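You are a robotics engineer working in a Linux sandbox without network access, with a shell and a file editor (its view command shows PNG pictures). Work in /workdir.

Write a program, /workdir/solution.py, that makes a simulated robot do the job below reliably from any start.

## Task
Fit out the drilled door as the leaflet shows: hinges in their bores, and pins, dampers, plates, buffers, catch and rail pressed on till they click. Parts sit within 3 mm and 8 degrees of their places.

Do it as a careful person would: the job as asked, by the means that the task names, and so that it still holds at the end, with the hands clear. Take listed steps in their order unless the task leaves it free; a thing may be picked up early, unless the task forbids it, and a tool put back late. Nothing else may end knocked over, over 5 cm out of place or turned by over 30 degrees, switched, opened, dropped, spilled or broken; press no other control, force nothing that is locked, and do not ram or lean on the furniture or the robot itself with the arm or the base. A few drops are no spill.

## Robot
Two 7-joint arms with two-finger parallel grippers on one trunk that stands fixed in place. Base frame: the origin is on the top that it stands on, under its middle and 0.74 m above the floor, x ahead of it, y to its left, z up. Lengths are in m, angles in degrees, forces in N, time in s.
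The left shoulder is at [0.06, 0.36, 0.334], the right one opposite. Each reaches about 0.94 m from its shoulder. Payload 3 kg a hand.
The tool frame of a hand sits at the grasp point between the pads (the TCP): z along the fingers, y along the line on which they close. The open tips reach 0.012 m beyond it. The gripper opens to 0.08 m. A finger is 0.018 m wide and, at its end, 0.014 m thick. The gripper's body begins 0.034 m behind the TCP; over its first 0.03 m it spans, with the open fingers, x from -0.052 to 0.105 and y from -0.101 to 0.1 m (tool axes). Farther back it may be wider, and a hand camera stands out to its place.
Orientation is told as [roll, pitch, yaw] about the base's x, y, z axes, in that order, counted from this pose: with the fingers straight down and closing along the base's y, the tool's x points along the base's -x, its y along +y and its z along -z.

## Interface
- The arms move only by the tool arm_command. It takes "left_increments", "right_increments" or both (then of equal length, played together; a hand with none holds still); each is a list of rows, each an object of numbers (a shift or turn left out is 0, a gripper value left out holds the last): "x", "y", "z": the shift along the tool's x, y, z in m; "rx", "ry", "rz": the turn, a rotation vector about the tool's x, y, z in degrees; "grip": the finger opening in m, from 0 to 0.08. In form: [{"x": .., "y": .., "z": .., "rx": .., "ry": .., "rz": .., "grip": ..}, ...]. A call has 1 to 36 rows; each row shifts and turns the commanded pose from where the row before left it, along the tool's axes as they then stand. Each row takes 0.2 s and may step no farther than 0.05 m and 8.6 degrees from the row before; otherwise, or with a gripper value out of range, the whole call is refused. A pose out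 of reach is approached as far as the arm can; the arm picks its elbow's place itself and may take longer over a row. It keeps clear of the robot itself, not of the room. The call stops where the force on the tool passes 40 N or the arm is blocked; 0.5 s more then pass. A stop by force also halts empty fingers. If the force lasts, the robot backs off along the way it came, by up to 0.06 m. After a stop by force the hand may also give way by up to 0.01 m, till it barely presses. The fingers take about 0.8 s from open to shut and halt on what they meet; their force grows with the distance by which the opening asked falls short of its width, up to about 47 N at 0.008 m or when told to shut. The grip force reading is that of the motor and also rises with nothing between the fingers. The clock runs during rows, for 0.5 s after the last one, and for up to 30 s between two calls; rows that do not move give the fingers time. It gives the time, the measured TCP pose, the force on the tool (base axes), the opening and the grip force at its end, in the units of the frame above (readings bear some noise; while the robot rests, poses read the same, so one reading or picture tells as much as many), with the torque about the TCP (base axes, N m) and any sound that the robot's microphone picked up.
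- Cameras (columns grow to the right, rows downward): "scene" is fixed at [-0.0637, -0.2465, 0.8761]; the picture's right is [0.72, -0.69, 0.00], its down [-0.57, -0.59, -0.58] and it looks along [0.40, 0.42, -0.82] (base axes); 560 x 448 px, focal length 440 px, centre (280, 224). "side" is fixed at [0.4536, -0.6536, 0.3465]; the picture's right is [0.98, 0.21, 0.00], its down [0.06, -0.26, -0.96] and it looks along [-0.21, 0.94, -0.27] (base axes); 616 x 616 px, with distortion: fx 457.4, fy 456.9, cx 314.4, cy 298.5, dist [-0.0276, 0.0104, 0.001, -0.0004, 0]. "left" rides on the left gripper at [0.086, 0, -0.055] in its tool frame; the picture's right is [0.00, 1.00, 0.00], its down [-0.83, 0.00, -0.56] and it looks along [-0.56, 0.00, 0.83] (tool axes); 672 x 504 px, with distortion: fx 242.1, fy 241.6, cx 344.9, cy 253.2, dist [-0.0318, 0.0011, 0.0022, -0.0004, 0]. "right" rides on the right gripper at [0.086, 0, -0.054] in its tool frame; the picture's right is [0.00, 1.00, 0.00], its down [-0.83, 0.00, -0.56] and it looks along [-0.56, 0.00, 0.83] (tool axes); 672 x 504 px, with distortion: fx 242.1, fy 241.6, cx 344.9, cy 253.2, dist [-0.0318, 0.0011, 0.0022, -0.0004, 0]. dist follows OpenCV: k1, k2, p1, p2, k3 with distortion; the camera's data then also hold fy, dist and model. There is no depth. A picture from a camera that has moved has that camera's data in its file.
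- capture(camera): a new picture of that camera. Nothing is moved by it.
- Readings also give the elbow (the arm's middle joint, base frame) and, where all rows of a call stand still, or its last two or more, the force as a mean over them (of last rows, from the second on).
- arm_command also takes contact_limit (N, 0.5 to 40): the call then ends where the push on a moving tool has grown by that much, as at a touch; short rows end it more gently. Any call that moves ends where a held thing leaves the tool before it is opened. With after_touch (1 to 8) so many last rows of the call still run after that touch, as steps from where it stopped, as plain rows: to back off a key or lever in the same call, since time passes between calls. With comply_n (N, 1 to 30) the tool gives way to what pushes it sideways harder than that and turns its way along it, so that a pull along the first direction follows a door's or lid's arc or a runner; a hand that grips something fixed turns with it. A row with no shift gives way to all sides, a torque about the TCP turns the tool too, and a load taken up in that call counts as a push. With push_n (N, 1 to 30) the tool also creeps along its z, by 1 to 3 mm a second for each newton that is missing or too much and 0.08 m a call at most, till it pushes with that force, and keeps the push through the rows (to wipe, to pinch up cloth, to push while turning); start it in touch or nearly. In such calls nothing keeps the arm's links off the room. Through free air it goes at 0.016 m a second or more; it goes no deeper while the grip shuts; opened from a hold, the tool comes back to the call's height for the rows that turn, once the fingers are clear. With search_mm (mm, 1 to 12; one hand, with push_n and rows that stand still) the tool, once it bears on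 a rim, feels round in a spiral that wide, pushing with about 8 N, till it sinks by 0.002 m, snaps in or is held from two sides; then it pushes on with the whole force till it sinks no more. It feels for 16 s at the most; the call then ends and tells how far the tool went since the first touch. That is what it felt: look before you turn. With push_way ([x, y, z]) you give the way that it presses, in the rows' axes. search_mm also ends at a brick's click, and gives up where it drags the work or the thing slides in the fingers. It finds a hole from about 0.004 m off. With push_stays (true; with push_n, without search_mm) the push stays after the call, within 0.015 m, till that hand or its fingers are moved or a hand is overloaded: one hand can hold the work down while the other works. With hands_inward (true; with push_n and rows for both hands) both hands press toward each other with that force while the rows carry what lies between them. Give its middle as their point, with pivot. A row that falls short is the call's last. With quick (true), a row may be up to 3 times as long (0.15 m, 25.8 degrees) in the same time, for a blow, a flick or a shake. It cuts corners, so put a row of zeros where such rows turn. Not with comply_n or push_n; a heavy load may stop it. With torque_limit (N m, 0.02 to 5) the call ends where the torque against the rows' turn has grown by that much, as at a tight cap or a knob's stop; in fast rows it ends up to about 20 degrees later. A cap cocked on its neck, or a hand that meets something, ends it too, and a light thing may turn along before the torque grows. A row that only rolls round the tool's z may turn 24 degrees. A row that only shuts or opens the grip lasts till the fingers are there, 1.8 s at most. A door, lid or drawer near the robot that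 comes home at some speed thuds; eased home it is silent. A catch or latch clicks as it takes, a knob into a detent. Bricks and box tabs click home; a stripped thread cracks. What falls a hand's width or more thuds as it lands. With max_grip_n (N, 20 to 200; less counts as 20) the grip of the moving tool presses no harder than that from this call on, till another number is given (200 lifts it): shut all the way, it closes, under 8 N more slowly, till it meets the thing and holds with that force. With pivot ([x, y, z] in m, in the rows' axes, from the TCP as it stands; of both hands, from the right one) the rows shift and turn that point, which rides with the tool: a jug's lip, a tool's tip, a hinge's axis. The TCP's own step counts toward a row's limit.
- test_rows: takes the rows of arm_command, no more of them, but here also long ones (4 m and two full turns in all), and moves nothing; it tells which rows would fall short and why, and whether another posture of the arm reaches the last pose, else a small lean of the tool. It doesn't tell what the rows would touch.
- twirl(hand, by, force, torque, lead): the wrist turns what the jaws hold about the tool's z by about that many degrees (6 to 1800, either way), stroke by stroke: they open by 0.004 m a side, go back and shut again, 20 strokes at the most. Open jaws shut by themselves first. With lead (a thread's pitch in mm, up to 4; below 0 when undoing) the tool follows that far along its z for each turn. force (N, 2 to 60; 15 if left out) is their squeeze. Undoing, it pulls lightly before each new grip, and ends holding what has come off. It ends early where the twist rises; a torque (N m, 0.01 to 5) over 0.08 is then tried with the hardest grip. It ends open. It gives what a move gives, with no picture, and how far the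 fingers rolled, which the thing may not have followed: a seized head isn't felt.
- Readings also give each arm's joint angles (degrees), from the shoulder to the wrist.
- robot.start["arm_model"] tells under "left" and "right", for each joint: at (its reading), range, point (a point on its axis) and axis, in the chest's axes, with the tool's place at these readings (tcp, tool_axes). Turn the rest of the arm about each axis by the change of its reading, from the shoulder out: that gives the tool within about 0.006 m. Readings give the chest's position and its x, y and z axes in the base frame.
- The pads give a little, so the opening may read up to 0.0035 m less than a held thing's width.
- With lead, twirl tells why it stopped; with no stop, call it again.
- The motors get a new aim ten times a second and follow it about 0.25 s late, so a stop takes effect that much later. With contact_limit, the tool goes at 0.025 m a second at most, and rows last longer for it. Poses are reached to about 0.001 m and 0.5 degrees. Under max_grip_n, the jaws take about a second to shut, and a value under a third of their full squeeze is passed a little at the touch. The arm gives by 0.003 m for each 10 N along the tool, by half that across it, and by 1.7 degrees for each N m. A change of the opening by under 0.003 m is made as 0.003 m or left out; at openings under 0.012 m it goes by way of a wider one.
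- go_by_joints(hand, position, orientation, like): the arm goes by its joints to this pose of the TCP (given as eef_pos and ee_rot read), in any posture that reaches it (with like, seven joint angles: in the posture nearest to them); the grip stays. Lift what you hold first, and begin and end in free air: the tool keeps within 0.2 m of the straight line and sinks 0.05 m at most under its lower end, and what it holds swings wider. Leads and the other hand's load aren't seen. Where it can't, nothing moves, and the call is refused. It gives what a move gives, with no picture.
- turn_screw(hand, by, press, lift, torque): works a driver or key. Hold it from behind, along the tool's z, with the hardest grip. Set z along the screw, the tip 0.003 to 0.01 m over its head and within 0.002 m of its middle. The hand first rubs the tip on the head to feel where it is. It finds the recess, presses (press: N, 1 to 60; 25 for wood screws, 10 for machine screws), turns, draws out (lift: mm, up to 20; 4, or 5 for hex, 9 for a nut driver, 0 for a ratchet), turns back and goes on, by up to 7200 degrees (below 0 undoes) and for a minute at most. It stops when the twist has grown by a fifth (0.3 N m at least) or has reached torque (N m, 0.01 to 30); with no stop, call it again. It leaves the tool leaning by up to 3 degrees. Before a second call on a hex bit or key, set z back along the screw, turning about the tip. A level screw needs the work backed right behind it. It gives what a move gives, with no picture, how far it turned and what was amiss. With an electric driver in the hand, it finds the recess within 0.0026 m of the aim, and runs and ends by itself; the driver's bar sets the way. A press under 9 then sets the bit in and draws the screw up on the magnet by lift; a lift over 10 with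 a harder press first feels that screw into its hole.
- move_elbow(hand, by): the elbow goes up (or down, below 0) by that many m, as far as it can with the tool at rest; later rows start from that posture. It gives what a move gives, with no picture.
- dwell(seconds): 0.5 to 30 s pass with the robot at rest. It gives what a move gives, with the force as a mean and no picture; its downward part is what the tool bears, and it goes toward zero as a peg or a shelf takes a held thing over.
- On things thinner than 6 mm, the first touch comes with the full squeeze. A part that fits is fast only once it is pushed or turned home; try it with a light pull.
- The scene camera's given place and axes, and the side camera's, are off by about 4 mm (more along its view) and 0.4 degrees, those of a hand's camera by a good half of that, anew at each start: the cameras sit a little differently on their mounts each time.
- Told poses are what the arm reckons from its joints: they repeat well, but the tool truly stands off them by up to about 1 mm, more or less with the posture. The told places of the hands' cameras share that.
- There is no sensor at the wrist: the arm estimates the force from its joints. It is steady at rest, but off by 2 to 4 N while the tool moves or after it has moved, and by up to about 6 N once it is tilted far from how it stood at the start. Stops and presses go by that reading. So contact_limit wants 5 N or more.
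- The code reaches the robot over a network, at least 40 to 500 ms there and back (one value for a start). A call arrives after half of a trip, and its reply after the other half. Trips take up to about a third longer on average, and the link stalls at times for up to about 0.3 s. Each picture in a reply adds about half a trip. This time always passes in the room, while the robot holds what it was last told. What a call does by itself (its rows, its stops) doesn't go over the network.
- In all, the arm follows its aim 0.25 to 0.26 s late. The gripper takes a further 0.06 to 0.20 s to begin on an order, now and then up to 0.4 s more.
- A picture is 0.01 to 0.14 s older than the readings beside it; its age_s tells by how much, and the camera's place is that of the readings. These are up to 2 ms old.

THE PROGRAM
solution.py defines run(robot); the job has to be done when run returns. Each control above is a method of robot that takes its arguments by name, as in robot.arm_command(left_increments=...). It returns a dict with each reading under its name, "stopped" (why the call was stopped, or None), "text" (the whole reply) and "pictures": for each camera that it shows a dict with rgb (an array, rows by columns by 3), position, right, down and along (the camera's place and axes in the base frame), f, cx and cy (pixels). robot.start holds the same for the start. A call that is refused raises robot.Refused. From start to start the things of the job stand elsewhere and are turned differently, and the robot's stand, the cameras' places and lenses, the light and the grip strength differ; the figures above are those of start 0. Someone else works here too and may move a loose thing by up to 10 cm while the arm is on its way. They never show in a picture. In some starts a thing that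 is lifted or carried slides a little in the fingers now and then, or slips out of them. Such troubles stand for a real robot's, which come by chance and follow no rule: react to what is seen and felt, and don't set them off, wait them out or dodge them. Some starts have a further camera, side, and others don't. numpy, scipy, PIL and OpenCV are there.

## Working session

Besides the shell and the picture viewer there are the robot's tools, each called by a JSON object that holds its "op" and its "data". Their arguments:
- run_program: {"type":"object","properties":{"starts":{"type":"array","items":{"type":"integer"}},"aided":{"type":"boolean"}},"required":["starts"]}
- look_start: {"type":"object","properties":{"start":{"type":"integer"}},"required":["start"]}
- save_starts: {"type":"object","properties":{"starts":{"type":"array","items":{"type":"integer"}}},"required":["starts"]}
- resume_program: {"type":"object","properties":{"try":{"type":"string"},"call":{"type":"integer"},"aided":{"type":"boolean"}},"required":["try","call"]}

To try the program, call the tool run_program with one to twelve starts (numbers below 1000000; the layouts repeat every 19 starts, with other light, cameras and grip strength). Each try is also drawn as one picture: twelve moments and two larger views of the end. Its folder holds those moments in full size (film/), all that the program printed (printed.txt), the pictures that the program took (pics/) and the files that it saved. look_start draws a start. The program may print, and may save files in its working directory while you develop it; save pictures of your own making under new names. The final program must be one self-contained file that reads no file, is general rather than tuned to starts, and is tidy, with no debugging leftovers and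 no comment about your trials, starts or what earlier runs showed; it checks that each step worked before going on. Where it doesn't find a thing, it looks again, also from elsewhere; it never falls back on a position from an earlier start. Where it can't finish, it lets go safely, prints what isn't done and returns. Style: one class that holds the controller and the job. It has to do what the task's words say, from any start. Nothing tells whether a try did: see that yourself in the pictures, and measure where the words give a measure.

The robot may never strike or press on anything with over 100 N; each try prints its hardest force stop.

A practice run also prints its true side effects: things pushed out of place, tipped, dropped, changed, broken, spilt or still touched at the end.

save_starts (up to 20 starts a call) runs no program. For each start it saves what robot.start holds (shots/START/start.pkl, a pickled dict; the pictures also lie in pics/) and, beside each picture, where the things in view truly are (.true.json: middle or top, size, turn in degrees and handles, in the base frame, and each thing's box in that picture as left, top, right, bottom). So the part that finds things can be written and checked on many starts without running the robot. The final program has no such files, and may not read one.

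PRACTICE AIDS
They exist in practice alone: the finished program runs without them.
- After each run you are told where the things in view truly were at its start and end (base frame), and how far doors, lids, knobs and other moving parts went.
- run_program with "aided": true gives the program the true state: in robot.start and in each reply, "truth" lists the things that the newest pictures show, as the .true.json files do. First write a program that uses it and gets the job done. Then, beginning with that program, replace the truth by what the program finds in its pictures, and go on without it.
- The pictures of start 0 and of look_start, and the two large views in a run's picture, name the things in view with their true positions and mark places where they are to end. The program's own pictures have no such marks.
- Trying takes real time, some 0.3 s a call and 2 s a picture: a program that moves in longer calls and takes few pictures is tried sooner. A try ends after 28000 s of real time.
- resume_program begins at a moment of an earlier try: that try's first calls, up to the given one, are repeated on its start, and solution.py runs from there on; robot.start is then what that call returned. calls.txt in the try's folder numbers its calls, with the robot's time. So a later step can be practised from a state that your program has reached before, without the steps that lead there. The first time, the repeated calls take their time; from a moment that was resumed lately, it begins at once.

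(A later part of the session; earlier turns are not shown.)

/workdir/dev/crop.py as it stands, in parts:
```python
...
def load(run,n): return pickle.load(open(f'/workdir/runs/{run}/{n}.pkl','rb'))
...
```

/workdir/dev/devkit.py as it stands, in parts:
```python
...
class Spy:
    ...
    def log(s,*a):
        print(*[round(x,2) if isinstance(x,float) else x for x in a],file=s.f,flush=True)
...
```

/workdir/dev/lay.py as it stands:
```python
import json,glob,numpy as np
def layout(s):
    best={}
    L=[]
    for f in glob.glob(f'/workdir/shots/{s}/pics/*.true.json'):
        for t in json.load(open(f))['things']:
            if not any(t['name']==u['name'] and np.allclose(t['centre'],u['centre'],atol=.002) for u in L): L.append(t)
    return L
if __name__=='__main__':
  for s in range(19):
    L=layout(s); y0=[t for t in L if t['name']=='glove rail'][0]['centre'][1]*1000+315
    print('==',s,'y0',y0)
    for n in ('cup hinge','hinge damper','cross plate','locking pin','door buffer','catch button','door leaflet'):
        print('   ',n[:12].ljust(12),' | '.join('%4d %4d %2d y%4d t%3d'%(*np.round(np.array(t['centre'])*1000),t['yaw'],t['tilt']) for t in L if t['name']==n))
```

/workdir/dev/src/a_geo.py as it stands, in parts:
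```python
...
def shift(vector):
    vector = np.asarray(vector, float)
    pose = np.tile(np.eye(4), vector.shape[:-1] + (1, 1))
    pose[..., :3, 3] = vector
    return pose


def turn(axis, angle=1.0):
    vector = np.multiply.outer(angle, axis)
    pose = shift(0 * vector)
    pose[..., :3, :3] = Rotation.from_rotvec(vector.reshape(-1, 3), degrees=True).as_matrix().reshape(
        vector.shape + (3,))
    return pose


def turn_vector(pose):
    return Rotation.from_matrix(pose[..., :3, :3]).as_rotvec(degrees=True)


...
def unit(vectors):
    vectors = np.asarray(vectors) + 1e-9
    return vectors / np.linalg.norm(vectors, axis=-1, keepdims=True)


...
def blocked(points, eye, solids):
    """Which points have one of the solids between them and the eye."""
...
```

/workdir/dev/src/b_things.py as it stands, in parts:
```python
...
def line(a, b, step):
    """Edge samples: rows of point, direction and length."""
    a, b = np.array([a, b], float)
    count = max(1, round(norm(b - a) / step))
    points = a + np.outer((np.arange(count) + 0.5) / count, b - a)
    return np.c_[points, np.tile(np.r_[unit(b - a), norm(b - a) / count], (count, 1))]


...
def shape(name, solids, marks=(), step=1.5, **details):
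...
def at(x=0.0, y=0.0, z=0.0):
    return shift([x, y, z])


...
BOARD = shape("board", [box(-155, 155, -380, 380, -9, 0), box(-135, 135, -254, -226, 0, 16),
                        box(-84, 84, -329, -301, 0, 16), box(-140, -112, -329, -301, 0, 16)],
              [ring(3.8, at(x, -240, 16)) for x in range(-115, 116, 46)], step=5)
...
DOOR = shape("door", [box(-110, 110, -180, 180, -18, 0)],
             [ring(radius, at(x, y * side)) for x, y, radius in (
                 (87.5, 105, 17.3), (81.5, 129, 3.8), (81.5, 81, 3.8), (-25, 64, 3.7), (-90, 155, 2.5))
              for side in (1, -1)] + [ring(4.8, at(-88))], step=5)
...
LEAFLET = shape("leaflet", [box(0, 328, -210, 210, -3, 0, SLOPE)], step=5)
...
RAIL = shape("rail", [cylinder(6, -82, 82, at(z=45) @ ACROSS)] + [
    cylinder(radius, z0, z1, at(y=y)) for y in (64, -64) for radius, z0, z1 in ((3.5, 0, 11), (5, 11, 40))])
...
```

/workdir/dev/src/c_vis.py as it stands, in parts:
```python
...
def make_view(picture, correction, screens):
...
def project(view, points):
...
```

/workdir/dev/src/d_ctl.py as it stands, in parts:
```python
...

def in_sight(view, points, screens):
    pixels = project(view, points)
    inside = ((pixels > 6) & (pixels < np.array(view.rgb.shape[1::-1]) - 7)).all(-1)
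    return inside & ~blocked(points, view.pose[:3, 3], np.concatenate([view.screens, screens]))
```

{"op": "run_program", "data": {"starts": [0], "aided": true}}

```text
start 0: the program ran to its end; ended at 243 s after 139 calls; force stops 0; side effects: none; picture: runs/008_start0/film.png
truly, at the start (base frame, m): cup hinge middle [0.205, 0.635, 0.016], turned 27.0 degrees; cup hinge middle [0.325, 0.445, 0.044], turned -90.0 degrees; hinge damper middle [0.451, 0.583, 0.018], turned -39.0 degrees; cross plate middle [0.236, 0.44, 0.021], turned -90.0 degrees; hinge damper middle [0.433, 0.322, 0.02], turned 163.0 degrees; cross plate middle [0.13, 0.549, 0.01], turned 106.0 degrees; locking pin middle [0.231, -0.09, 0.015], turned 60.0 degrees; locking pin middle [0.34, -0.014, 0.015], turned 76.0 degrees; locking pin middle [0.287, -0.045, 0.024], turned -90.0 degrees; locking pin middle [0.295, -0.093, 0.015], turned 136.0 degrees; door buffer middle [0.307, -0.149, 0.016], turned 79.0 degrees; door buffer middle [0.492, -0.085, 0.007], turned -121.0 degrees; catch button middle [0.271, -0.171, 0.02], turned -100.0 degrees; glove rail middle [0.31, -0.12, 0.04], turned 0.0 degrees; door leaflet middle [0.565, 0.195, 0.133], turned -90.0 degrees; green kit board middle [0.31, 0.195, 0.013], turned -90.0 degrees
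truly, at the end (base frame, m): cup hinge middle [0.261, 0.646, 0.016], turned 37.0 degrees; cup hinge middle [0.325, 0.445, 0.044], turned -90.0 degrees; hinge damper middle [0.451, 0.583, 0.018], turned -39.0 degrees; cross plate middle [0.236, 0.44, 0.021], turned -90.0 degrees; hinge damper middle [0.433, 0.322, 0.02], turned 163.0 degrees; cross plate middle [0.13, 0.549, 0.01], turned 106.0 degrees; locking pin middle [0.231, -0.09, 0.015], turned 60.0 degrees; locking pin middle [0.34, -0.014, 0.015], turned 76.0 degrees; locking pin middle [0.287, -0.045, 0.024], turned -90.0 degrees; locking pin middle [0.295, -0.093, 0.015], turned 136.0 degrees; door buffer middle [0.307, -0.149, 0.016], turned 79.0 degrees; door buffer middle [0.492, -0.085, 0.007], turned -121.0 degrees; catch button middle [0.271, -0.171, 0.02], turned -100.0 degrees; glove rail middle [0.31, -0.12, 0.04], turned 0.0 degrees; chopstick middle [0.176, -0.57, 0.002], turned -90.0 degrees; chopstick middle [0.16, -0.57, 0.002], turned -90.0 degrees
```

```bash
cd /workdir; cut -c1-230 runs/008_start0/log.txt; head -5 runs/008_start0/calls.txt
```

```text
#1 t1 w1 L [  0.    0.  -55.9] x3   -> [410.2 520.7 350.4] [0. 0. 0.] F [-1.   0.9  1.4] gap 80.1 q [-26, -30, 2, 145, 1, 64, -26] 
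#2 t3 w2 R [  0.    0.  -87.1] x5   -> [642.5  33.3 350.4] [0. 0. 0.] F [-1.   1.1  0.3] gap 80.1 q [30, 28, 6, 76, -3, 76, 36] 
#3 t5 w4 L J err [-0.4  0.3 -0.4] dq 1 -> [329.6 640.3 379.6] [ 0.  0. 45.] F [-2.5 -0.8 -0.5] gap 80.1 q [-44, -30, -1, 141, -1, 69, 0] 
#4 t8 w6 R J err [ 0.1  0.  -0.1] dq 1 -> [ 330.1 -640.   379.9] [ -0.1   0.2 -45.2] F [-0.2  1.5  0.6] gap 80.1 q [-45, -30, -1, 141, -1, 69, 0] 
#5 t12 w9 L J err [ 0.3  0.9 -0.2] dq 1 -> [449.3  -8.7 251.4] [11.  33.   2.6] F [0.  1.  2.2] gap 80.1 q [17, 24, 25, 99, 4, 91, 41] 
#7 t16 w13 L J err [-0.2 -0.6 -0.3] dq 0 -> [309.8 134.4 129.7] [  0.    0.  -90.2] F [0.6 2.  2.3] gap 80.1 q [-11, -18, 63, 166, 36, 28, -73] 
#9 t20 w17 L J err [-0.3 -0.2 -0.3] dq 2 -> [309.7 134.8 129.7] [ 0.2 -0.1  0.3] F [-0.7 -0.2  1.2] gap 80.1 q [-16, -22, 69, 165, 43, 30, 13] 
no cal 90 0
#11 t22 w20 L J err [0.  0.  0.2] dq 2 -> [310.  135.  120.2] [ 0.1 25.2  0.2] F [-2.4  0.9 -0.2] gap 80.1 q [-56, -3, 93, 153, 23, 50, 18] 
no cal 0 -20
#13 t25 w23 L J err [0.1 0.  0.2] dq 11 -> [418.9 439.4 221.1] [ -4.8  38.3 -29.4] F [0.9 0.7 1.5] gap 80.1 q [-70, -1, 66, 136, -16, 80, -25] 
#15 t28 w27 L J err [ 0.1  0.3 -0. ] dq 3 -> [348.1 604.1 176.9] [-13.2  39.5  16. ] F [-0.4 -0.2  0.9] gap 80.1 q [-66, 11, 27, 130, -6, 82, -14] 
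#17 t33 w31 L J err [ 0.1  0.1 -0.5] dq 0 -> [545.7 644.3 186.4] [  -8.7   -7.3 -109.2] F [-1.2  0.5  0.3] gap 80.1 q [-49, 20, 21, 114, -10, 59, -133] 
#19 t36 w35 L J err [-0.1 -0.4  0.4] dq 3 -> [259.1 663.2 200.2] [ -4.3 -18.1 -50.1] F [-1.4  2.9  1.9] gap 80.1 q [-62, -13, -1, 154, 19, 52, -126] 
#21 t39 w39 L J err [ 0.1 -0.6 -0.4] dq 1 -> [332.5 210.  239.1] [ -15.3   17.  -119.8] F [ 1.8  0.3 -0.5] gap 80.1 q [6, -28, 31, 157, -2, 64, -84] 
#23 t43 w43 L J err [ 0.3 -0.4  0.1] dq 0 -> [259.9 128.2 162.3] [  8.2  40.8 -50.6] F [1.4 1.  0.7] gap 80.1 q [5, 2, 48, 144, -8, 75, 5] 
#25 t47 w48 L J err [-0.4 -0.3  0.2] dq 0 -> [181.8 665.4 107.3] [ 7.9 28.8 71.5] F [ 0.1  0.2 -0.5] gap 80.1 q [-34, 6, -31, 149, -2, 55, 5] 
#26 t48 w49 L J err [-0.  -0.1 -0.2] dq 1 -> [182.2 665.6  76.9] [ 8.  28.8 71.3] F [-1.8  1.4  2.4] gap 80.1 q [-44, 11, -20, 148, -2, 50, 5] 
#28 t51 w52 L J err [-0.2 -0.3  0.1] dq 1 -> [258.1 689.3  61.9] [ 15.9   4.7 126.6] F [-1.1  0.   1.9] gap 80.1 q [-41, 14, -16, 147, 4, 36, 65] 
#30 t53 w54 L J err [-0.3 -0.1  0.2] dq 1 -> [158.2 701.1  71.6] [  18.     2.5 -176. ] F [0.4 2.  2.3] gap 80.1 q [-44, 11, -30, 152, 23, 37, 89] 
#32 t56 w58 L J err [ 0.6 -0.5  0.7] dq 3 -> [364.4 486.1 102.7] [12.  21.3 68.4] F [-0.4  2.4  0.7] gap 80.1 q [-22, 3, -3, 153, 8, 48, 35] 
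#34 t61 w62 L J err [ 0.2  0.  -0.1] dq 4 -> [397.1 483.5  97.3] [-19.3 -15.3 -47.7] F [-0.9 -0.3  3.2] gap 80.1 q [-19, 5, -7, 152, 31, 42, -103] 
#36 t64 w66 L J err [0.2 0.2 0.4] dq 4 -> [372.1 405.3 101.8] [  -9.   -22.7 -138.8] F [-0.7  1.7  0.2] gap 80.1 q [41, 3, -50, 155, 8, 48, -157] 
#38 t66 w68 L J err [-0.3  0.1 -0.3] dq 3 -> [442.3 536.2 111. ] [  -5.7  -13.2 -124. ] F [-1.   1.2  1.6] gap 80.1 q [28, 15, -51, 142, 20, 45, -165] 
#40 t68 w71 L J err [-0.3  0.4  0.1] dq 2 -> [413.6 565.8 102.8] [ -6.4 -11.6 -72.7] F [-0.4  0.3  0.9] gap 80.1 q [23, 13, -53, 147, 33, 39, -132] 
#42 t72 w75 L J err [-0.1 -0.2 -0.2] dq 2 -> [485.2 536.7  82.1] [-1.3 -0.2 24.3] F [-1.6 -0.1  2.4] gap 80.1 q [15, 18, -34, 144, 29, 24, -20] 
#44 t75 w78 L J err [-0.4 -0.1 -0.7] dq 2 -> [281.1 531.1  64.8] [ 12.6  21.3 106.9] F [-0.1  1.9 -0.7] gap 80.1 q [14, 8, -53, 161, 33, 40, 34] 
#46 t77 w81 L J err [0.2 0.1 0.2] dq 2 -> [241.7 537.9  65.8] [-6.4 35.9 55.4] F [-1.2  1.4  0.6] gap 80.1 q [2, 13, -49, 157, 25, 54, -13] 
#48 t80 w84 L J err [-0.4 -0.1  0.4] dq 1 -> [241.7 537.9 136.2] [-6.1 35.8 55.9] F [-0.1  0.7  0.2] gap 80.1 q [-6, -9, -46, 159, 4, 62, 5] 
#49 t84 w88 L J err [-0.4 -0.2 -0.1] dq 1 -> [338.7   4.9 304. ] [  0.1   0.  -61.9] F [-1.1  0.5  0.7] gap 80.1 q [-18, -36, 64, 137, 36, 65, -38] 
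#50 t87 w90 L J err [ 0.1 -0.1  0.4] dq 0 -> [279.8 398.8 110. ] [ 1.4 -1.1 43.8] F [ 0.8 -0.8 -1.1] gap 80.1 q [-86, 15, 91, 161, 137, -26, -91] 
#51 t89 w92 L J err [ 0.2 -0.2  0.1] dq 2 -> [279.9 398.7  79.7] [ 1.4 -1.1 43.9] F [ 1.2  0.6 -0.3] gap 80.1 q [-62, 14, 69, 162, 129, -20, -80] 
#53 t91 w94 L J err [ 0.1 -0.5 -0.2] dq 1 -> [280.3 398.5 109.6] [ 1.4 -1.1 43.8] F [-1.9  0.   0.9] gap 80.1 q [-85, 15, 90, 161, 138, -25, -92] 
#54 t94 w97 L J err [ 0.2  0.3 -0.1] dq 3 -> [449.  403.6 145.5] [0.2 0.  9.5] F [-0.3  0.4  1.2] gap 80.1 q [-83, -26, 84, 155, 46, 37, -29] 
#55 t96 w98 L J err [-0.2 -0.3  0.1] dq 1 -> [479.7 302.7 114.7] [-13.8  -4.3   4.5] F [-1.6  2.2  1.6] gap 80.1 q [-37, 6, 45, 154, 31, 16, -18] 
#57 t98 w100 L J err [-0.5  0.1  0. ] dq 1 -> [452.6 393.3  84.6] [-13.   -1.5  -1.1] F [-0.4  0.2  1.6] gap 80.1 q [-44, 9, 37, 156, 24, 19, -31] 
#59 t100 w103 L J err [ 0.2 -0.1  0.4] dq 1 -> [453.9 426.7 179.7] [ -0.1   0.1 -40.8] F [-0.1 -0.2  0.8] gap 80.1 q [-51, -13, 43, 155, 15, 35, -61] 
#60 t103 w105 L J err [0.4 0.1 0.2] dq 6 -> [421.  265.5 110.4] [  -5.9  -10.9 -159.3] F [-1.3  1.2  1.8] gap 80.1 q [-31, 4, 45, 153, -2, 37, -144] 
#62 t107 w110 L J err [-0.1  0.1  0.6] dq 10 -> [139.3 626.4  83.6] [-11.1  22.8  29.1] F [-1.4  0.2  0.6] gap 80.1 q [-65, 1, -6, 161, -9, 43, -32] 
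#63 t108 w111 L J err [ 0.1 -0.1  0.1] dq 1 -> [139.5 626.2  53.1] [-11.2  22.8  28.9] F [-1.   0.3  1.8] gap 80.1 q [-65, 8, -6, 160, -9, 37, -31] 
#65 t111 w113 L J err [ 0.1 -0.2 -0.1] dq 4 -> [174.8 603.2  76.9] [ 8.1 33.7 94.4] F [-2.7  2.1 -0.6] gap 80.1 q [-70, 6, 2, 156, 8, 52, 17] 
#67 t117 w118 L J err [ 0.2  0.1 -0.1] dq 1 -> [132.8 594.9  71.6] [  16.5  -20.2 -132.7] F [-1.   0.1  1.4] gap 80.1 q [7, -35, -99, 163, -45, 51, -174] 
#69 t122 w124 L J err [0.4 0.3 0.4] dq 2 -> [330.4 640.3 380.4] [ 0.  0. 45.] F [-1.4  1.8  0.7] gap 80.1 q [-44, -30, -2, 141, -1, 69, 0] 
#70 t125 w126 R J err [-0.1  0.4 -0.3] dq 0 -> [295.9  -3.6 294.6] [ 10.3  14.7 -21.8] F [-0.1  0.  -0.2] gap 80.1 q [29, -22, 22, 147, 32, 52, 53] 
#72 t132 w132 R J err [ 0.   0.3 -0.3] dq 1 -> [310.  255.3 129.7] [ -0.3   0.1 -90. ] F [0.2 0.3 0.8] gap 80.1 q [31, 44, 43, 99, -36, 52, -181] 
#74 t140 w139 R J err [-0.1  0.5  0.1] dq 1 -> [309.9 255.5 130.1] [-0.3 -0.1  0. ] F [-0.5  0.6  0.9] gap 80.1 q [74, 34, -7, 100, 5, 46, 65] 
#76 t143 w142 R J err [-0.1 -0.2 -0.3] dq 3 -> [309.9 254.8 129.7] [ 0.2  0.1 90.1] F [-1.3  1.2 -0.3] gap 80.1 q [60, 35, 9, 101, -7, 46, -18] 
#78 t146 w146 R J err [-0.3 -0.4 -0.4] dq 1 -> [309.7 254.6 119.6] [ 0.  24.9 -0.2] F [-0.8  0.2 -0.8] gap 80.1 q [55, 42, 10, 89, 18, 62, 53] 
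no cal 0 -20
#80 t149 w149 R J err [-0.1  0.3  0.3] dq 2 -> [229.   19.2 201.1] [-17.5  24.7  57.6] F [-0.4  2.7  0.2] gap 80.1 q [57, 4, 14, 132, -13, 72, 17] 
#82 t154 w154 R J err [-0.  -0.4  0. ] dq 3 -> [ 502.  -202.   156.4] [ 18.1 -24.3  81.3] F [-1.2  0.9  0.2] gap 80.1 q [23, 9, -11, 135, 39, 53, -102] 
#84 t156 w157 R J err [-0.1  0.1  0.4] dq 2 -> [308.2 -66.4 199.3] [  4.6 -17.6 151.6] F [-1.4  0.5 -0.5] gap 80.1 q [47, -10, -3, 151, 19, 51, -122] 
#86 t159 w160 R J err [ 0.2 -0.4 -0.3] dq 1 -> [ 426.4 -320.2  210.1] [ 0.4 -9.4 85.2] F [0.4 1.1 0.1] gap 80.1 q [9, -20, -5, 160, 12, 39, -91] 
#88 t162 w164 R J err [-0.8  0.3 -0.1] dq 0 -> [421.4  82.1 238.7] [  13.    -1.2 -135.4] F [-0.9  0.9 -0.4] gap 80.1 q [28, 13, 28, 117, -22, 57, -157] 
#90 t165 w167 R J err [ 0.8 -0.3 -0.1] dq 1 -> [187.  111.7 161.9] [   7.8  -18.5 -114.6] F [-2.2  1.6  0.6] gap 80.1 q [34, 20, 43, 123, -19, 64, -157] 
#92 t168 w170 R J err [-0.1 -0.1  0.3] dq 0 -> [227.8 -46.6  88.7] [   5.7  -19.1 -156.9] F [-1.6  1.7 -1.8] gap 80.1 q [14, 9, 44, 151, 0, 41, -145] 
#94 t171 w173 R J err [ 0.  -0.1  0.2] dq 2 -> [291.5 -56.5  70.1] [ 11.4  -2.6 108.3] F [-1.6  1.8  0.4] gap 80.1 q [24, 11, 26, 153, 8, 26, -66] 
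#96 t174 w176 R J err [0.3 0.4 0.4] dq 3 -> [224.9 -29.6  98.8] [11.1 18.  51.8] F [-0.4  0.7 -0.7] gap 80.1 q [48, 6, 11, 150, 18, 42, -6] 
#98 t176 w178 R J err [ 0.1  0.6 -0.2] dq 1 -> [302.8  29.4  83.6] [11.5 15.9 66.7] F [-1.8  1.3 -0.5] gap 80.1 q [39, 20, 16, 132, 4, 46, -13] 
#100 t179 w181 R J err [0.  0.1 0.2] dq 0 -> [387.   30.9  98.9] [  8.8 -14.2 101.2] F [-2.7  0.2 -1.2] gap 80.1 q [10, 22, 36, 136, 9, 26, -67] 
#102 t183 w185 R J err [-0.2  0.  -0.5] dq 2 -> [297.3   5.8  86.8] [  -2.8  -19.6 -112.8] F [-0.6  2.2  0.1] gap 80.1 q [14, 23, 42, 134, -21, 50, -174] 
#104 t186 w189 R J err [-0.5  0.3 -0.1] dq 2 -> [298.1  -4.1  88.8] [ 14.1 -12.9 144.9] F [-0.4  1.5 -0.6] gap 80.1 q [16, 17, 35, 141, 3, 40, -98] 
#106 t189 w192 R J err [0.2 0.6 0.3] dq 2 -> [255.2 -20.4  82.7] [  10.1   -8.1 -127.5] F [-1.   1.4  0.4] gap 80.1 q [35, 10, 25, 150, -25, 33, -150] 
#108 t193 w196 R J err [-0.5  0.4  0. ] dq 9 -> [246.1 -36.5 103.2] [ 14.8 -19.9  93.9] F [-0.8  0.3 -1. ] gap 80.1 q [44, 2, 14, 158, 62, 26, -97] 
#110 t196 w199 R J err [-0.2  0.6  0. ] dq 3 -> [255.5 -52.8 119. ] [   1.8  -20.9 -170.7] F [-1.6  1.6 -0.4] gap 80.1 q [40, 2, 13, 151, 18, 45, -151] 
#112 t199 w204 R J err [ 0.3  0.7 -0. ] dq 1 -> [235.6 -48.5  91.6] [ 14.2  10.5 111.9] F [-1.4  1.   0.8] gap 80.1 q [41, 6, 19, 152, -2, 40, -49] 
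#114 t203 w208 R J err [-0.2  0.5  0.1] dq 6 -> [347.  -83.5 130.4] [0.  0.  0.7] F [-1.1  1.7  0.4] gap 80.1 q [95, -2, -52, 157, -4, 25, 46] 
#115 t205 w210 R J err [-0.9  0.8  0.1] dq 2 -> [302.6 -65.1  83.4] [-15.8 -12.7 -29.2] F [-0.4  1.6  0.5] gap 80.1 q [117, 19, -58, 150, 6, 36, 84] 
#117 t208 w213 R J err [-0.3  0.2  0.2] dq 1 -> [ 370.7 -148.   106.8] [ -3.7   7.8 -11.7] F [-1.2  1.7 -0.3] gap 80.1 q [92, 4, -56, 155, 13, 32, 35] 
#119 t211 w217 R J err [-0.5  0.4 -0.6] dq 3 -> [ 368.4 -172.7   62.3] [ 17.6 -22.1  71.3] F [-0.1  0.4  0.3] gap 80.1 q [124, -34, -117, 161, -17, 11, -53] 
#121 t215 w221 R J err [-0.1  0.3 -0.3] dq 4 -> [ 339.5 -106.7   86.7] [ 11.4  -1.5 152. ] F [-0.5  0.8  0.8] gap 80.1 q [84, 9, -39, 153, 7, 32, -114] 
#123 t217 w224 R J err [-0.3  0.3  0.1] dq 4 -> [ 452.  -125.9   82.4] [ 12.1  12.7 175.5] F [-1.7  0.8  1. ] gap 80.1 q [79, 20, -43, 146, -13, 18, -124] 
#125 t219 w227 R J err [-0.2 -0.1 -0.3] dq 3 -> [ 452.5 -126.2  151.9] [ 12.1  12.6 175.5] F [-1.5  1.7  0.3] gap 80.1 q [66, 4, -32, 146, -30, 32, -115] 
#126 t222 w230 R J err [ 0.2  0.3 -0.1] dq 1 -> [461.4 -71.6  81.8] [  2.6 -19.1  41.2] F [-0.7  0.1  1. ] gap 80.1 q [20, 20, 19, 147, 25, -6, -30] 
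#128 t224 w233 R J err [-0.3  0.9  0.1] dq 2 -> [ 545.5 -102.9   47.3] [ 13.9 -24.9  80.1] F [-1.2  0.6 -0.4] gap 80.1 q [-12, 37, 34, 125, 20, 26, -84] 
#130 t226 w236 R J err [-0.1 -0.1 -0.5] dq 0 -> [ 546.  -103.5  116.6] [ 13.9 -24.9  79.8] F [ 0.1  1.  -0.7] gap 80.1 q [-12, 26, 34, 127, 26, 34, -84] 
#131 t229 w238 R J err [-0.4  0.5  0.4] dq 1 -> [ 307.7 -140.3   79. ] [19.6 23.3 16. ] F [-1.4  0.2 -0.7] gap 80.1 q [-15, 9, 47, 156, 31, 38, -8] 
#133 t232 w242 R J err [ 0.1 -0.1  0.2] dq 3 -> [369.  -59.6 152.7] [ 0.1  0.  91.9] F [-1.3  0.4  0.2] gap 80.1 q [-41, -8, 88, 150, 16, 31, -59] 
#134 t234 w244 R J err [-0.6  0.5 -0.2] dq 3 -> [ 274.4 -126.3   83.8] [   2.4  -14.7 -168.3] F [-1.1  1.1 -0.7] gap 80.1 q [-42, 13, 81, 162, -16, 32, -137] 
#136 t237 w247 R J err [-0.   0.8  0.5] dq 3 -> [372.5 -79.2 151.6] [  0.2  -0.1 111.6] F [-1.   1.1 -0.9] gap 80.1 q [-27, -5, 71, 152, 10, 30, -77] 
#137 t239 w249 R J err [-0.1 -0.5 -0.1] dq 1 -> [ 344.  -198.2   56. ] [16.8 -8.3 71.9] F [-1.7  0.4 -0.9] gap 80.1 q [-28, 12, 51, 162, 24, 19, -74] 
#139 t243 w253 R J err [ 1.1  0.5 -0.1] dq 1 -> [ 331.1 -639.5  379.9] [  0.1  -0.1 -44.7] F [-0.8  1.6  0.5] gap 80.1 q [-45, -30, -1, 141, 0, 69, -1] 
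1 1.3 s arm_command
2 3.1 s arm_command
3 4.8 s go_by_joints
4 8.0 s go_by_joints
5 11.6 s go_by_joints
```

```bash
cd /workdir
python - <<'E'
import pickle,glob,numpy as np,cv2
F=sorted(glob.glob('runs/008_start0/v*.pkl')); D=[pickle.load(open(f,'rb')) for f in F]
for i,d in enumerate(D[:22]): print(i+1,d['tag'][:30],[t['centre'] for t in d['truth'] if t['name']=='cup hinge'])
S=[d for d in D if d['tag']=='survey']
ims=[d['pic']['rgb'][:,:,::-1] for d in S]
cv2.imwrite('pics/a.png',np.vstack([np.hstack(ims[i:i+3]) for i in (0,3,6)]))
E
```

```text
1 first [[0.205, 0.635, 0.016], [0.325, 0.445, 0.044]]
2 cal [[0.205, 0.635, 0.016], [0.325, 0.445, 0.044]]
3 cal [[0.205, 0.635, 0.016], [0.325, 0.445, 0.044]]
4 cal [[0.205, 0.635, 0.016], [0.325, 0.445, 0.044]]
5 survey [[0.205, 0.635, 0.016], [0.325, 0.445, 0.044]]
6 survey [[0.205, 0.635, 0.016], [0.325, 0.445, 0.044]]
7 survey [[0.205, 0.635, 0.016], [0.325, 0.445, 0.044]]
8 survey [[0.205, 0.635, 0.016], [0.325, 0.445, 0.044]]
9 survey [[0.205, 0.635, 0.016], [0.325, 0.445, 0.044]]
10 survey [[0.205, 0.635, 0.016], [0.325, 0.445, 0.044]]
11 part0 {"name": "cup hinge", "c [[0.205, 0.635, 0.016], [0.325, 0.445, 0.044]]
12 part0 {"name": "cup hinge", "c [[0.205, 0.635, 0.016], [0.325, 0.445, 0.044]]
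13 part0 {"name": "cup hinge", "c [[0.205, 0.635, 0.016], [0.325, 0.445, 0.044]]
14 part1 {"name": "cup hinge", "c [[0.205, 0.635, 0.016], [0.325, 0.445, 0.044]]
15 part1 {"name": "cup hinge", "c [[0.205, 0.635, 0.016], [0.325, 0.445, 0.044]]
16 part1 {"name": "cup hinge", "c [[0.205, 0.635, 0.016], [0.325, 0.445, 0.044]]
17 part2 {"name": "hinge damper", [[0.205, 0.635, 0.016], [0.325, 0.445, 0.044]]
18 part2 {"name": "hinge damper", [[0.205, 0.635, 0.016], [0.325, 0.445, 0.044]]
19 part2 {"name": "hinge damper", [[0.205, 0.635, 0.016], [0.325, 0.445, 0.044]]
20 part3 {"name": "cross plate",  [[0.205, 0.635, 0.016], [0.325, 0.445, 0.044]]
21 part3 {"name": "cross plate",  [[0.205, 0.635, 0.016], [0.325, 0.445, 0.044]]
22 part3 {"name": "cross plate",  [[0.205, 0.635, 0.016], [0.325, 0.445, 0.044]]
```

View /workdir/pics/a.png

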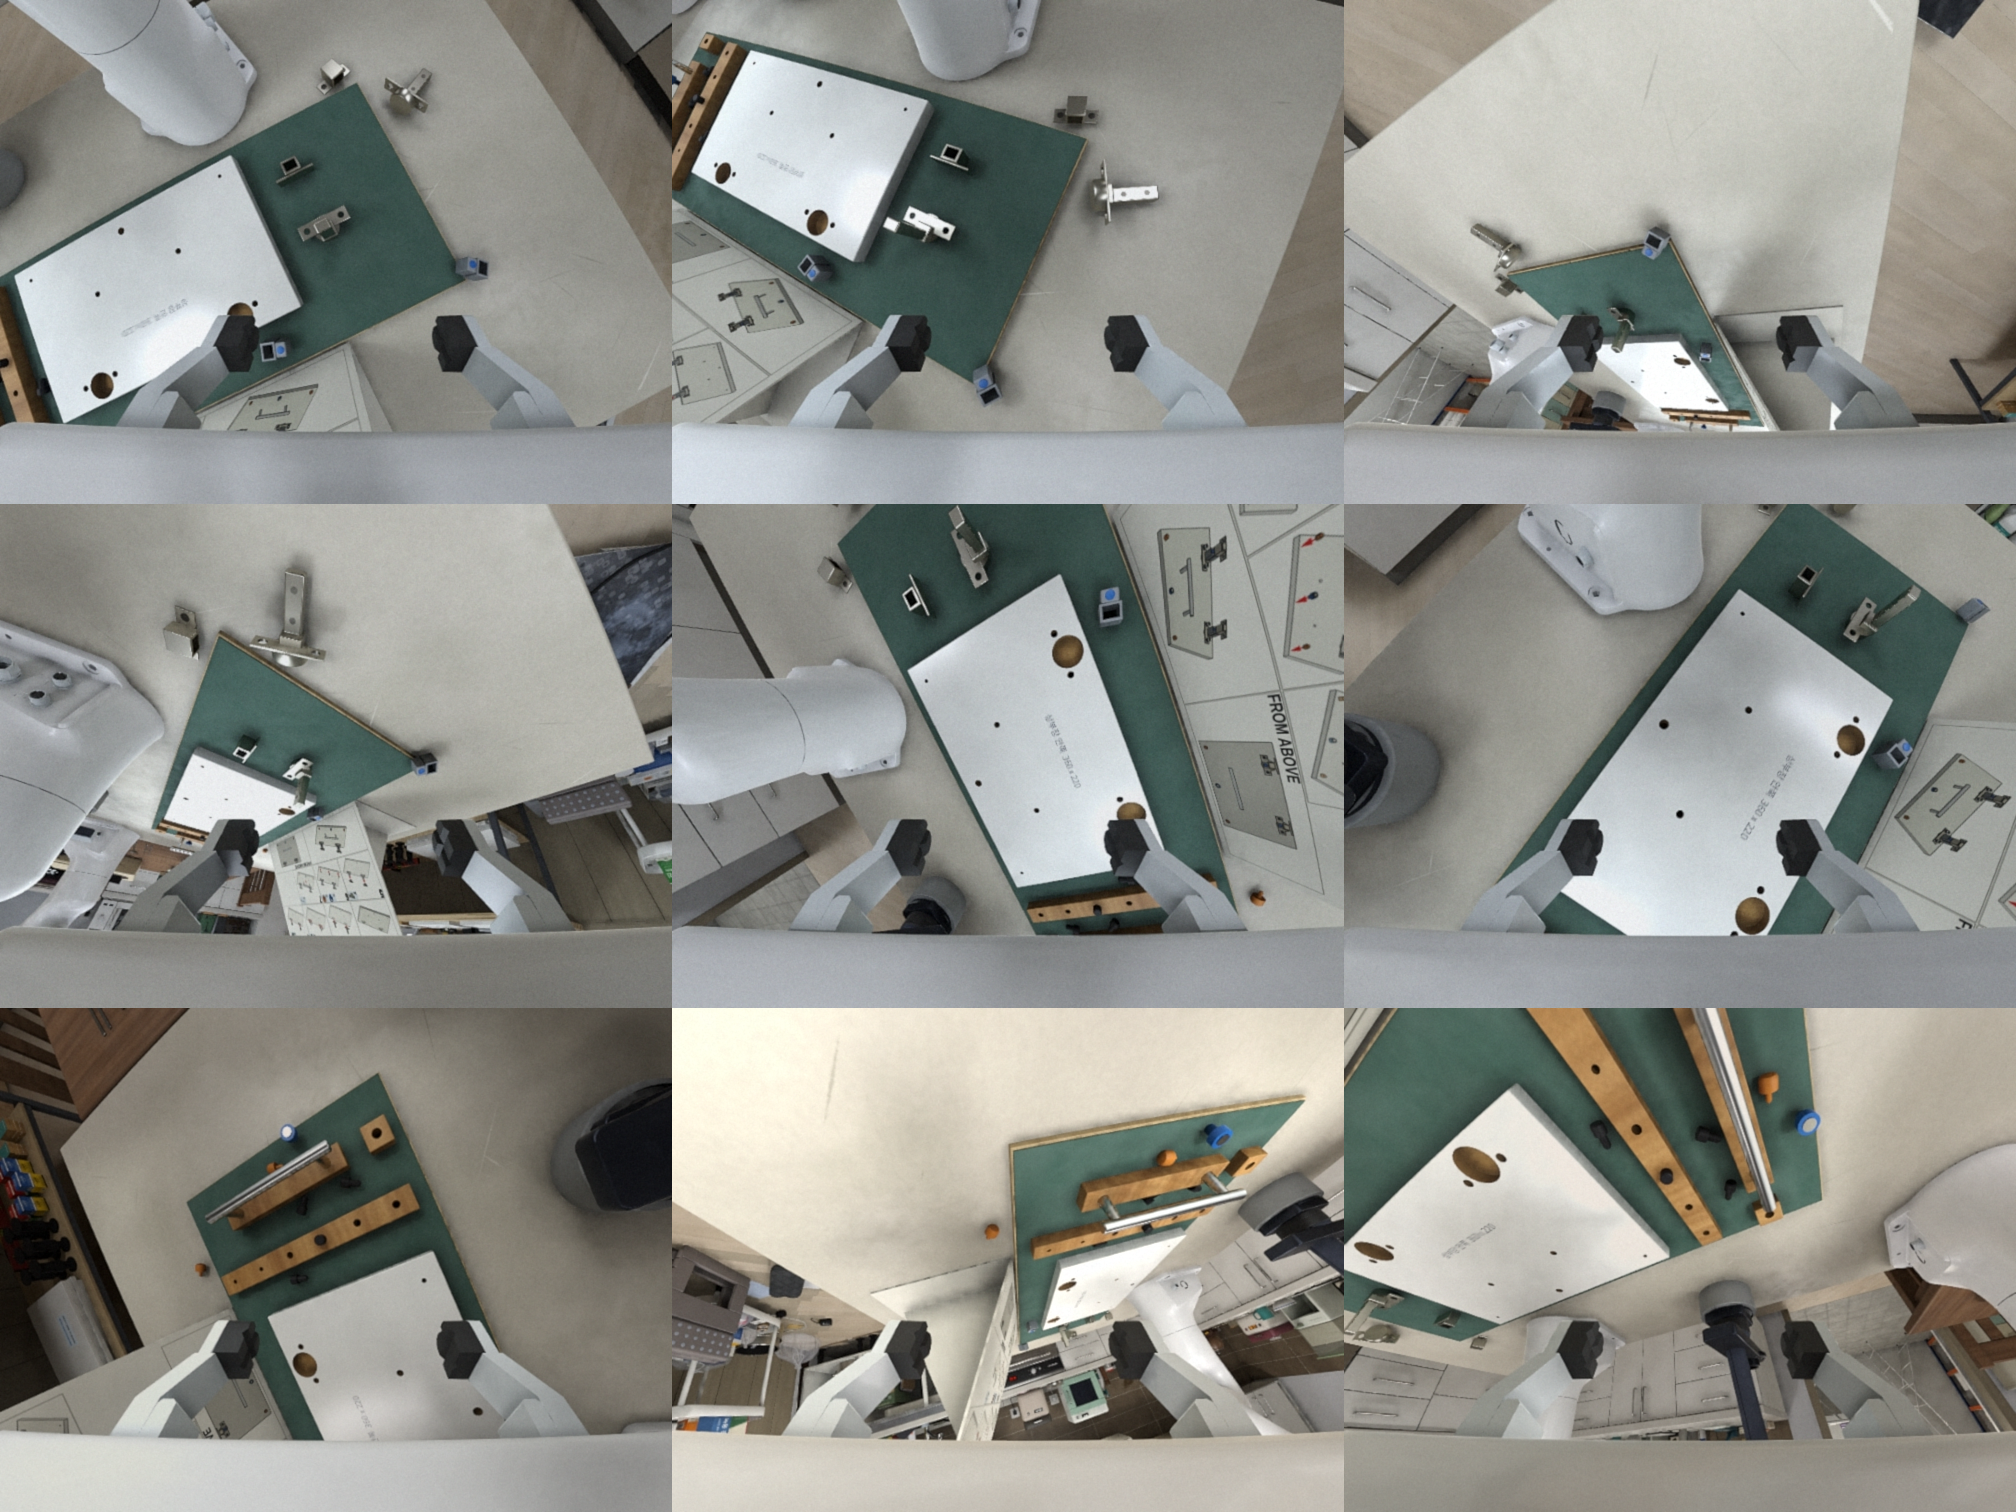

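```bash
cd /workdir; python - <<'E'
import pickle,glob,numpy as np,cv2
F=sorted(glob.glob('runs/008_start0/v*.pkl')); D=[pickle.load(open(f,'rb')) for f in F]
for i,d in enumerate(D[20:32]): print(i+21,d['tag'][:30],d['T'][:3,3].round(),[t['centre'] for t in d['truth'] if t['name']=='cup hinge'])
E
```

```text
21 part3 {"name": "cross plate",  [242. 538.  66.] [[0.205, 0.635, 0.016], [0.325, 0.445, 0.044]]
22 part3 {"name": "cross plate",  [280. 399.  80.] [[0.205, 0.635, 0.016], [0.325, 0.445, 0.044]]
23 part4 {"name": "hinge damper", [480. 303. 115.] [[0.205, 0.635, 0.016], [0.325, 0.445, 0.044]]
24 part4 {"name": "hinge damper", [453. 393.  85.] [[0.205, 0.635, 0.016], [0.325, 0.445, 0.044]]
25 part4 {"name": "hinge damper", [421. 266. 110.] [[0.205, 0.635, 0.016], [0.325, 0.445, 0.044]]
26 part5 {"name": "cross plate",  [140. 626.  53.] [[0.261, 0.646, 0.016], [0.325, 0.445, 0.044]]
27 part5 {"name": "cross plate",  [175. 603.  77.] [[0.261, 0.646, 0.016], [0.325, 0.445, 0.044]]
28 part5 {"name": "cross plate",  [133. 595.  72.] [[0.261, 0.646, 0.016], [0.325, 0.445, 0.044]]
29 first [296.  -4. 295.] [[0.261, 0.646, 0.016], [0.325, 0.445, 0.044]]
30 cal [310. 255. 130.] [[0.261, 0.646, 0.016], [0.325, 0.445, 0.044]]
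31 cal [310. 256. 130.] [[0.261, 0.646, 0.016], [0.325, 0.445, 0.044]]
32 cal [310. 255. 130.] [[0.261, 0.646, 0.016], [0.325, 0.445, 0.044]]
```

```bash
cd /workdir/dev/src && cat >> c_vis.py <<'E'


def sample(image, pixels):
    return cv2.remap(image, pixels.astype(np.float32), None, cv2.INTER_LINEAR)


def in_sight(view, points, screens):
    pixels = project(view, points)
    inside = ((pixels > 6) & (pixels < np.array(view.rgb.shape[1::-1]) - 7)).all(-1)
    eye, screens = view.pose[:3, 3], np.concatenate([view.screens, np.reshape(screens, (-1, 4, 4))])
    if inside.any():
        middle = points[inside].mean(0)
        spread, way = norm(points[inside] - middle, axis=1).max(), eye - middle
        along = np.clip((screens[:, :3, 3] - middle) @ way / (way @ way), 0, 1)[:, None]
        near = norm(screens[:, :3, 3] - middle - along * way, axis=1) < spread + norm(screens[:, 3, :3], axis=1)
        inside[inside] = ~blocked(points[inside], eye, screens[near])
    return inside


def outline(form, poses, view, screens, every=1):
    """The edge samples of a shape at several poses, and which of them the view shows."""
    eyes = put(inv(poses), view.pose[None, :3, 3])
    edges = [np.broadcast_to(form.edges, (len(poses),) + form.edges.shape)]
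    for solid in form.solids[form.solids[:, 3, 3] > 0]:
        x, y, _ = np.moveaxis((eyes - solid[:3, 3]) @ solid[:3, :3], 2, 0)
        flank = line(*np.outer([-1, 1], solid[:3, 2] * solid[3, 2]) + solid[:3, 3], form.step)
        for side in (1, -1):
            angle = np.arctan2(y, x) + side * np.arccos(np.minimum(1, solid[3, 0] / np.hypot(x, y)))
            offset = solid[3, 0] * np.stack([np.cos(angle), np.sin(angle)], 2) @ solid[:3, :2].T
            edges.append(flank + np.pad(offset, ((0, 0), (0, 0), (0, 4))))
    edges = np.concatenate(edges, 1)[:, ::every]
    own = edges[..., :3].reshape(-1, 3)
    shown = ~blocked(own, np.repeat(eyes[:, 0], edges.shape[1], 0), form.solids).reshape(edges.shape[:2])
    points, ways = put(poses, edges[..., :3]), edges[..., 3:6] @ poses[:, :3, :3].transpose(0, 2, 1)
    shown[shown] = in_sight(view, points[shown], screens)
    pixels = project(view, points)
    normals = unit((project(view, points + ways / 2) - pixels)[..., ::-1] * [1, -1])
    lengths = every * edges[..., 6] * norm(np.cross(ways, unit(view.pose[:3, 3] - points)), axis=2)
    return points, pixels, normals, lengths * shown


def nearest_edges(view, pixels, normals, sigma):
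    """For each sample, the offset in pixels of the likeliest picture edge, and the trust in it."""
    steps = np.arange(-2.5 * sigma - 1, 2.5 * sigma + 1.01, 0.5)
    tensor = sample(view.tensor, pixels[:, None] + steps[:, None] * normals[:, None])
    energy = norm(tensor, axis=2) + 1e-12
    u, v = normals.T[..., None]
    aligned = np.maximum((tensor[..., 0] * (u * u - v * v) + tensor[..., 1] * 2 * u * v) / energy, 0)[:, 1:-1]
    before, peak, after = np.sqrt([energy[:, :-2], energy[:, 1:-1], energy[:, 2:]])
    offset = steps[1:-1] + np.clip((before - after) / np.minimum(before - 2 * peak + after, -1e-9) / 4, -0.5, 0.5)
    trust = ((peak >= before) & (peak > after)) * aligned ** 2 * np.exp(-(offset / sigma) ** 2 / 2) / (
        1 + (3 * view.noise / peak) ** 2)
    best = np.arange(len(pixels)), trust.argmax(1)
    return offset[best], trust[best]


def fit(form, pose, views, screens, slack=(20, 20, 20, 30, 30, 30), sigmas=(3, 2, 1.5, 1.2, 1, 0.8, 0.8),
        axes=np.eye(4), calibrate=False):
    """Moves a shape onto the edges in the views.

    Slack is how far it is expected to shift and turn along the axes. With calibrate, the mounting
    of the camera is corrected too. Gives the pose, and the matched and the visible edge length.
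    """
    stiffness = 1 / np.square(tuple(slack) + ((4, 4, 6, 0.6, 0.6, 0.6) if calibrate else (1e-4,) * 6))
    total, axes = np.zeros(12), axes[:3, :3]
    for sigma in sigmas:
        pivot = put(pose, form.middle)
        matrix, pull, matched, visible = np.diag(stiffness), -stiffness * total, 0, 0
        for view in views:
            edges = outline(form, pose[None], view, screens)
            points, pixels, normals, lengths = (part[edges[3] > 0] for part in edges)
            if len(points):
                offset, trust = nearest_edges(view, pixels, normals, sigma)
                slope = 10 * ((project(view, points + np.eye(3)[:, None] / 10) - pixels) * normals).sum(2).T
                rows = np.c_[slope @ axes, np.radians(np.cross(points - pivot, slope)) @ axes,
                             -slope @ view.pose[:3, :3],
                             -np.radians(np.cross(points - view.pose[:3, 3], slope)) @ view.pose[:3, :3]]
                matrix += rows.T @ (rows * trust[:, None])
                pull += rows.T @ (trust * offset)
                matched, visible = matched + trust @ lengths, visible + lengths.sum()
        change = np.linalg.solve(matrix, pull)
        total += change
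        pose = shift(pivot + axes @ change[:3]) @ turn(axes @ change[3:6]) @ shift(-pivot) @ pose
        for view in views if calibrate else ():
            view.pose = view.pose @ shift(change[6:9]) @ turn(change[9:])
    return pose, matched, visible
E
python - <<'E'
import re
s=open('d_ctl.py').read(); s=s[:s.index('\n\ndef in_sight')]; open('d_ctl.py','w').write(s)
E
cat > ../vt.py <<'E'
from devkit import *
from d_ctl import *
import glob
def load(run):
    D=[pickle.load(open(f,'rb')) for f in sorted(glob.glob(glob.glob(f'/workdir/runs/{run}*')[0]+'/v*.pkl'))]
    for d in D: d['v']=make_view(d['pic'],np.eye(4),d['screens']); d['v'].arm=d['arm']
    return D
def overlay(v,things,screens=(),S=1):
    im=cv2.resize(v.rgb[...,::-1].astype('u1'),None,fx=S,fy=S,interpolation=cv2.INTER_CUBIC)
    for f,p in things:
        _,px,_,L=outline(f,p[None],v,screens)
        for u in (px[L>0]+.5)*S-.5: cv2.circle(im,(int(u[0]*8),int(u[1]*8)),6,(0,0,255),-1,cv2.LINE_AA,3)
    return im
def zoom(v,c,half=45,S=4,things=(),screens=(),gam=.75):
    o=v.pose[:3,3]; a=c-o; dist=norm(a); a=a/dist
    r=unit(np.cross(a,Z)); d=np.cross(a,r)
    g=np.arange(-half,half,1/S); A,B=np.meshgrid(g,g)
    im=cv2.remap(np.ascontiguousarray(v.rgb[...,::-1]),project(v,c+A[...,None]*r+B[...,None]*d).astype('f4'),None,cv2.INTER_CUBIC)
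    im=np.clip(255*(np.maximum(im,0)/255.)**gam,0,255).astype('u1')
    for f,p in things:
        P,_,_,L=outline(f,p[None],v,screens); P=P[L>0]-o; P=P*dist/(P@a)[:,None]
        for x,y in zip((P@r+half)*S,(P@d+half)*S): cv2.circle(im,(int(x*8),int(y*8)),7,(0,0,255),-1,cv2.LINE_AA,3)
    return im
def rect(v,T,x0,x1,y0,y1,S,grid=20):
    A,B=np.meshgrid(np.arange(x1,x0,-1/S),np.arange(y1,y0,-1/S),indexing='ij')
    im=cv2.remap(np.ascontiguousarray(v.rgb[...,::-1]),project(v,put(T,np.stack([A,B,0*A],-1))).astype('f4'),None,cv2.INTER_CUBIC).clip(0,255).astype('u1')
    if grid:
      for x in range(int(x0),int(x1),grid): cv2.line(im,(0,int((x1-x)*S)),(12,int((x1-x)*S)),(0,0,255)); cv2.putText(im,str(x),(14,int((x1-x)*S)+4),0,.35,(0,0,255))
      for y in range(int(y0),int(y1),grid): cv2.line(im,(int((y1-y)*S),0),(int((y1-y)*S),12),(0,0,255)); cv2.putText(im,str(y),(int((y1-y)*S)-14,24),0,.35,(0,0,255))
    return im
def grid(ims,n,name='a'):
    h=max(i.shape[0] for i in ims); w=max(i.shape[1] for i in ims)
    ims=[np.pad(i,((0,h-i.shape[0]),(0,w-i.shape[1]),(0,0))) for i in ims]
    while len(ims)%n: ims.append(ims[0]*0)
    cv2.imwrite(f'/workdir/pics/{name}.png',np.vstack([np.hstack(ims[i:i+n]) for i in range(0,len(ims),n)]))
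def show(T): return np.r_[T[:3,3],turn_vector(T)].round(2).tolist()
def calib(D,y0,tags=('first','cal'),verbose=False):
    for h in ('left','right'):
        V=[d['v'] for d in D if d['arm']==h and d['tag'] in tags]
        T,m,vis=fit(DOOR,at(290,y0,27),V,(),(20,20,1,.2,.2,5),(6,5,4,3,2,1.5,1,1,.8,.8),calibrate=True)
        C=inv(V[0].told)@V[0].pose
        if verbose: print(h,len(V),show(T),m/vis,show(C))
        for d in D:
            if d['arm']==h: d['v'].pose=d['v'].told@C
E
cat > /tmp/t.py <<'E'
import sys; sys.path.insert(0,'/workdir/dev')
from vt import *
D=load('008')
calib(D,195,('first','cal','survey'),True)
for d in D: d['v'].pose=d['v'].told
calib(D,195,('first','survey'),True)
for d in D: d['v'].pose=d['v'].told
calib(D,195,verbose=True)
for i,d in enumerate(D):
    if d['tag'] in('first','cal','survey'):
        T,m,vis=fit(DOOR,at(290,195,27),[d['v']],(),(3,3,3,.5,.5,.5)); print(i,d['tag'],show(T),round(m/(vis+1),2),round(vis))
grid([overlay(D[i]['v'],[(DOOR,at(290,195,27)),(BOARD,at(310,195,9)),(RAIL,at(310,-120,14)@turn(Z,90)),(LEAFLET,at(468.5,195))],S=1.4) for i in (0,28,33,35)],2)
E
python /tmp/t.py
```

```text
left 10 [290.89, 195.32, 27.38, 0.07, -0.01, -0.03] 0.8215624794255292 [-0.74, 1.24, -5.41, -0.26, 0.11, 0.02]
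right 11 [290.76, 194.16, 26.33, -0.04, -0.06, 0.02] 0.8253603282355219 [-1.24, 2.65, -2.25, -0.24, 0.04, -0.04]
left 7 [291.17, 195.15, 27.92, -0.01, -0.03, -0.0] 0.8061144355310416 [-0.18, 1.26, -5.92, -0.3, 0.05, -0.01]
right 7 [290.87, 194.13, 26.52, 0.04, -0.06, -0.02] 0.8030709988586956 [-1.11, 2.48, -2.48, -0.29, 0.03, -0.05]
left 4 [290.83, 195.51, 27.38, 0.05, 0.02, 0.03] 0.8809842576488395 [-0.58, 1.29, -5.44, -0.24, 0.1, -0.02]
right 5 [290.65, 194.24, 26.22, -0.11, 0.03, -0.11] 0.902634340219166 [-0.82, 2.97, -1.99, -0.12, -0.08, 0.06]
0 first [290.92, 194.98, 27.77, 0.06, 0.01, 0.04] 0.85 1941
1 cal [290.59, 195.69, 27.25, -0.07, -0.15, 0.07] 0.93 783
2 cal [290.89, 195.64, 27.42, 0.02, 0.06, 0.04] 0.91 926
3 cal [290.8, 195.44, 27.35, 0.07, 0.01, 0.02] 0.91 1236
4 survey [291.18, 195.37, 27.17, 0.17, 0.01, -0.09] 0.88 1269
5 survey [290.93, 194.29, 27.18, -0.02, 0.07, -0.02] 0.84 1413
6 survey [289.92, 191.95, 26.07, -0.15, 0.2, 0.03] 0.58 1154
7 survey [290.99, 194.5, 27.51, -0.09, -0.11, -0.03] 0.68 1027
8 survey [291.07, 195.41, 27.53, -0.07, -0.06, 0.0] 0.91 1337
9 survey [290.85, 195.44, 27.75, -0.07, -0.01, 0.04] 0.91 971
28 first [290.6, 193.9, 26.85, -0.07, 0.15, -0.11] 0.92 1675
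29 cal [290.74, 194.26, 26.29, -0.15, 0.13, -0.12] 0.91 1276
30 cal [290.73, 194.26, 26.2, -0.09, 0.06, -0.12] 0.9 949
31 cal [290.38, 194.28, 25.99, -0.13, -0.16, -0.14] 0.93 763
32 cal [290.63, 194.25, 26.23, -0.12, -0.01, -0.1] 0.92 1231
33 survey [290.34, 192.76, 28.33, 0.46, 0.4, 0.09] 0.72 808
34 survey [290.69, 196.56, 24.17, -0.06, 0.07, -0.26] 0.71 1403
35 survey [291.3, 194.76, 25.31, 0.05, -0.21, -0.18] 0.85 1386
36 survey [292.5, 195.5, 25.1, -0.07, 0.18, -0.22] 0.75 1078
37 survey [291.04, 194.86, 27.32, 0.03, 0.99, -0.12] 0.85 1248
38 survey [291.29, 193.81, 27.21, 0.27, 0.1, -0.14] 0.92 635
```

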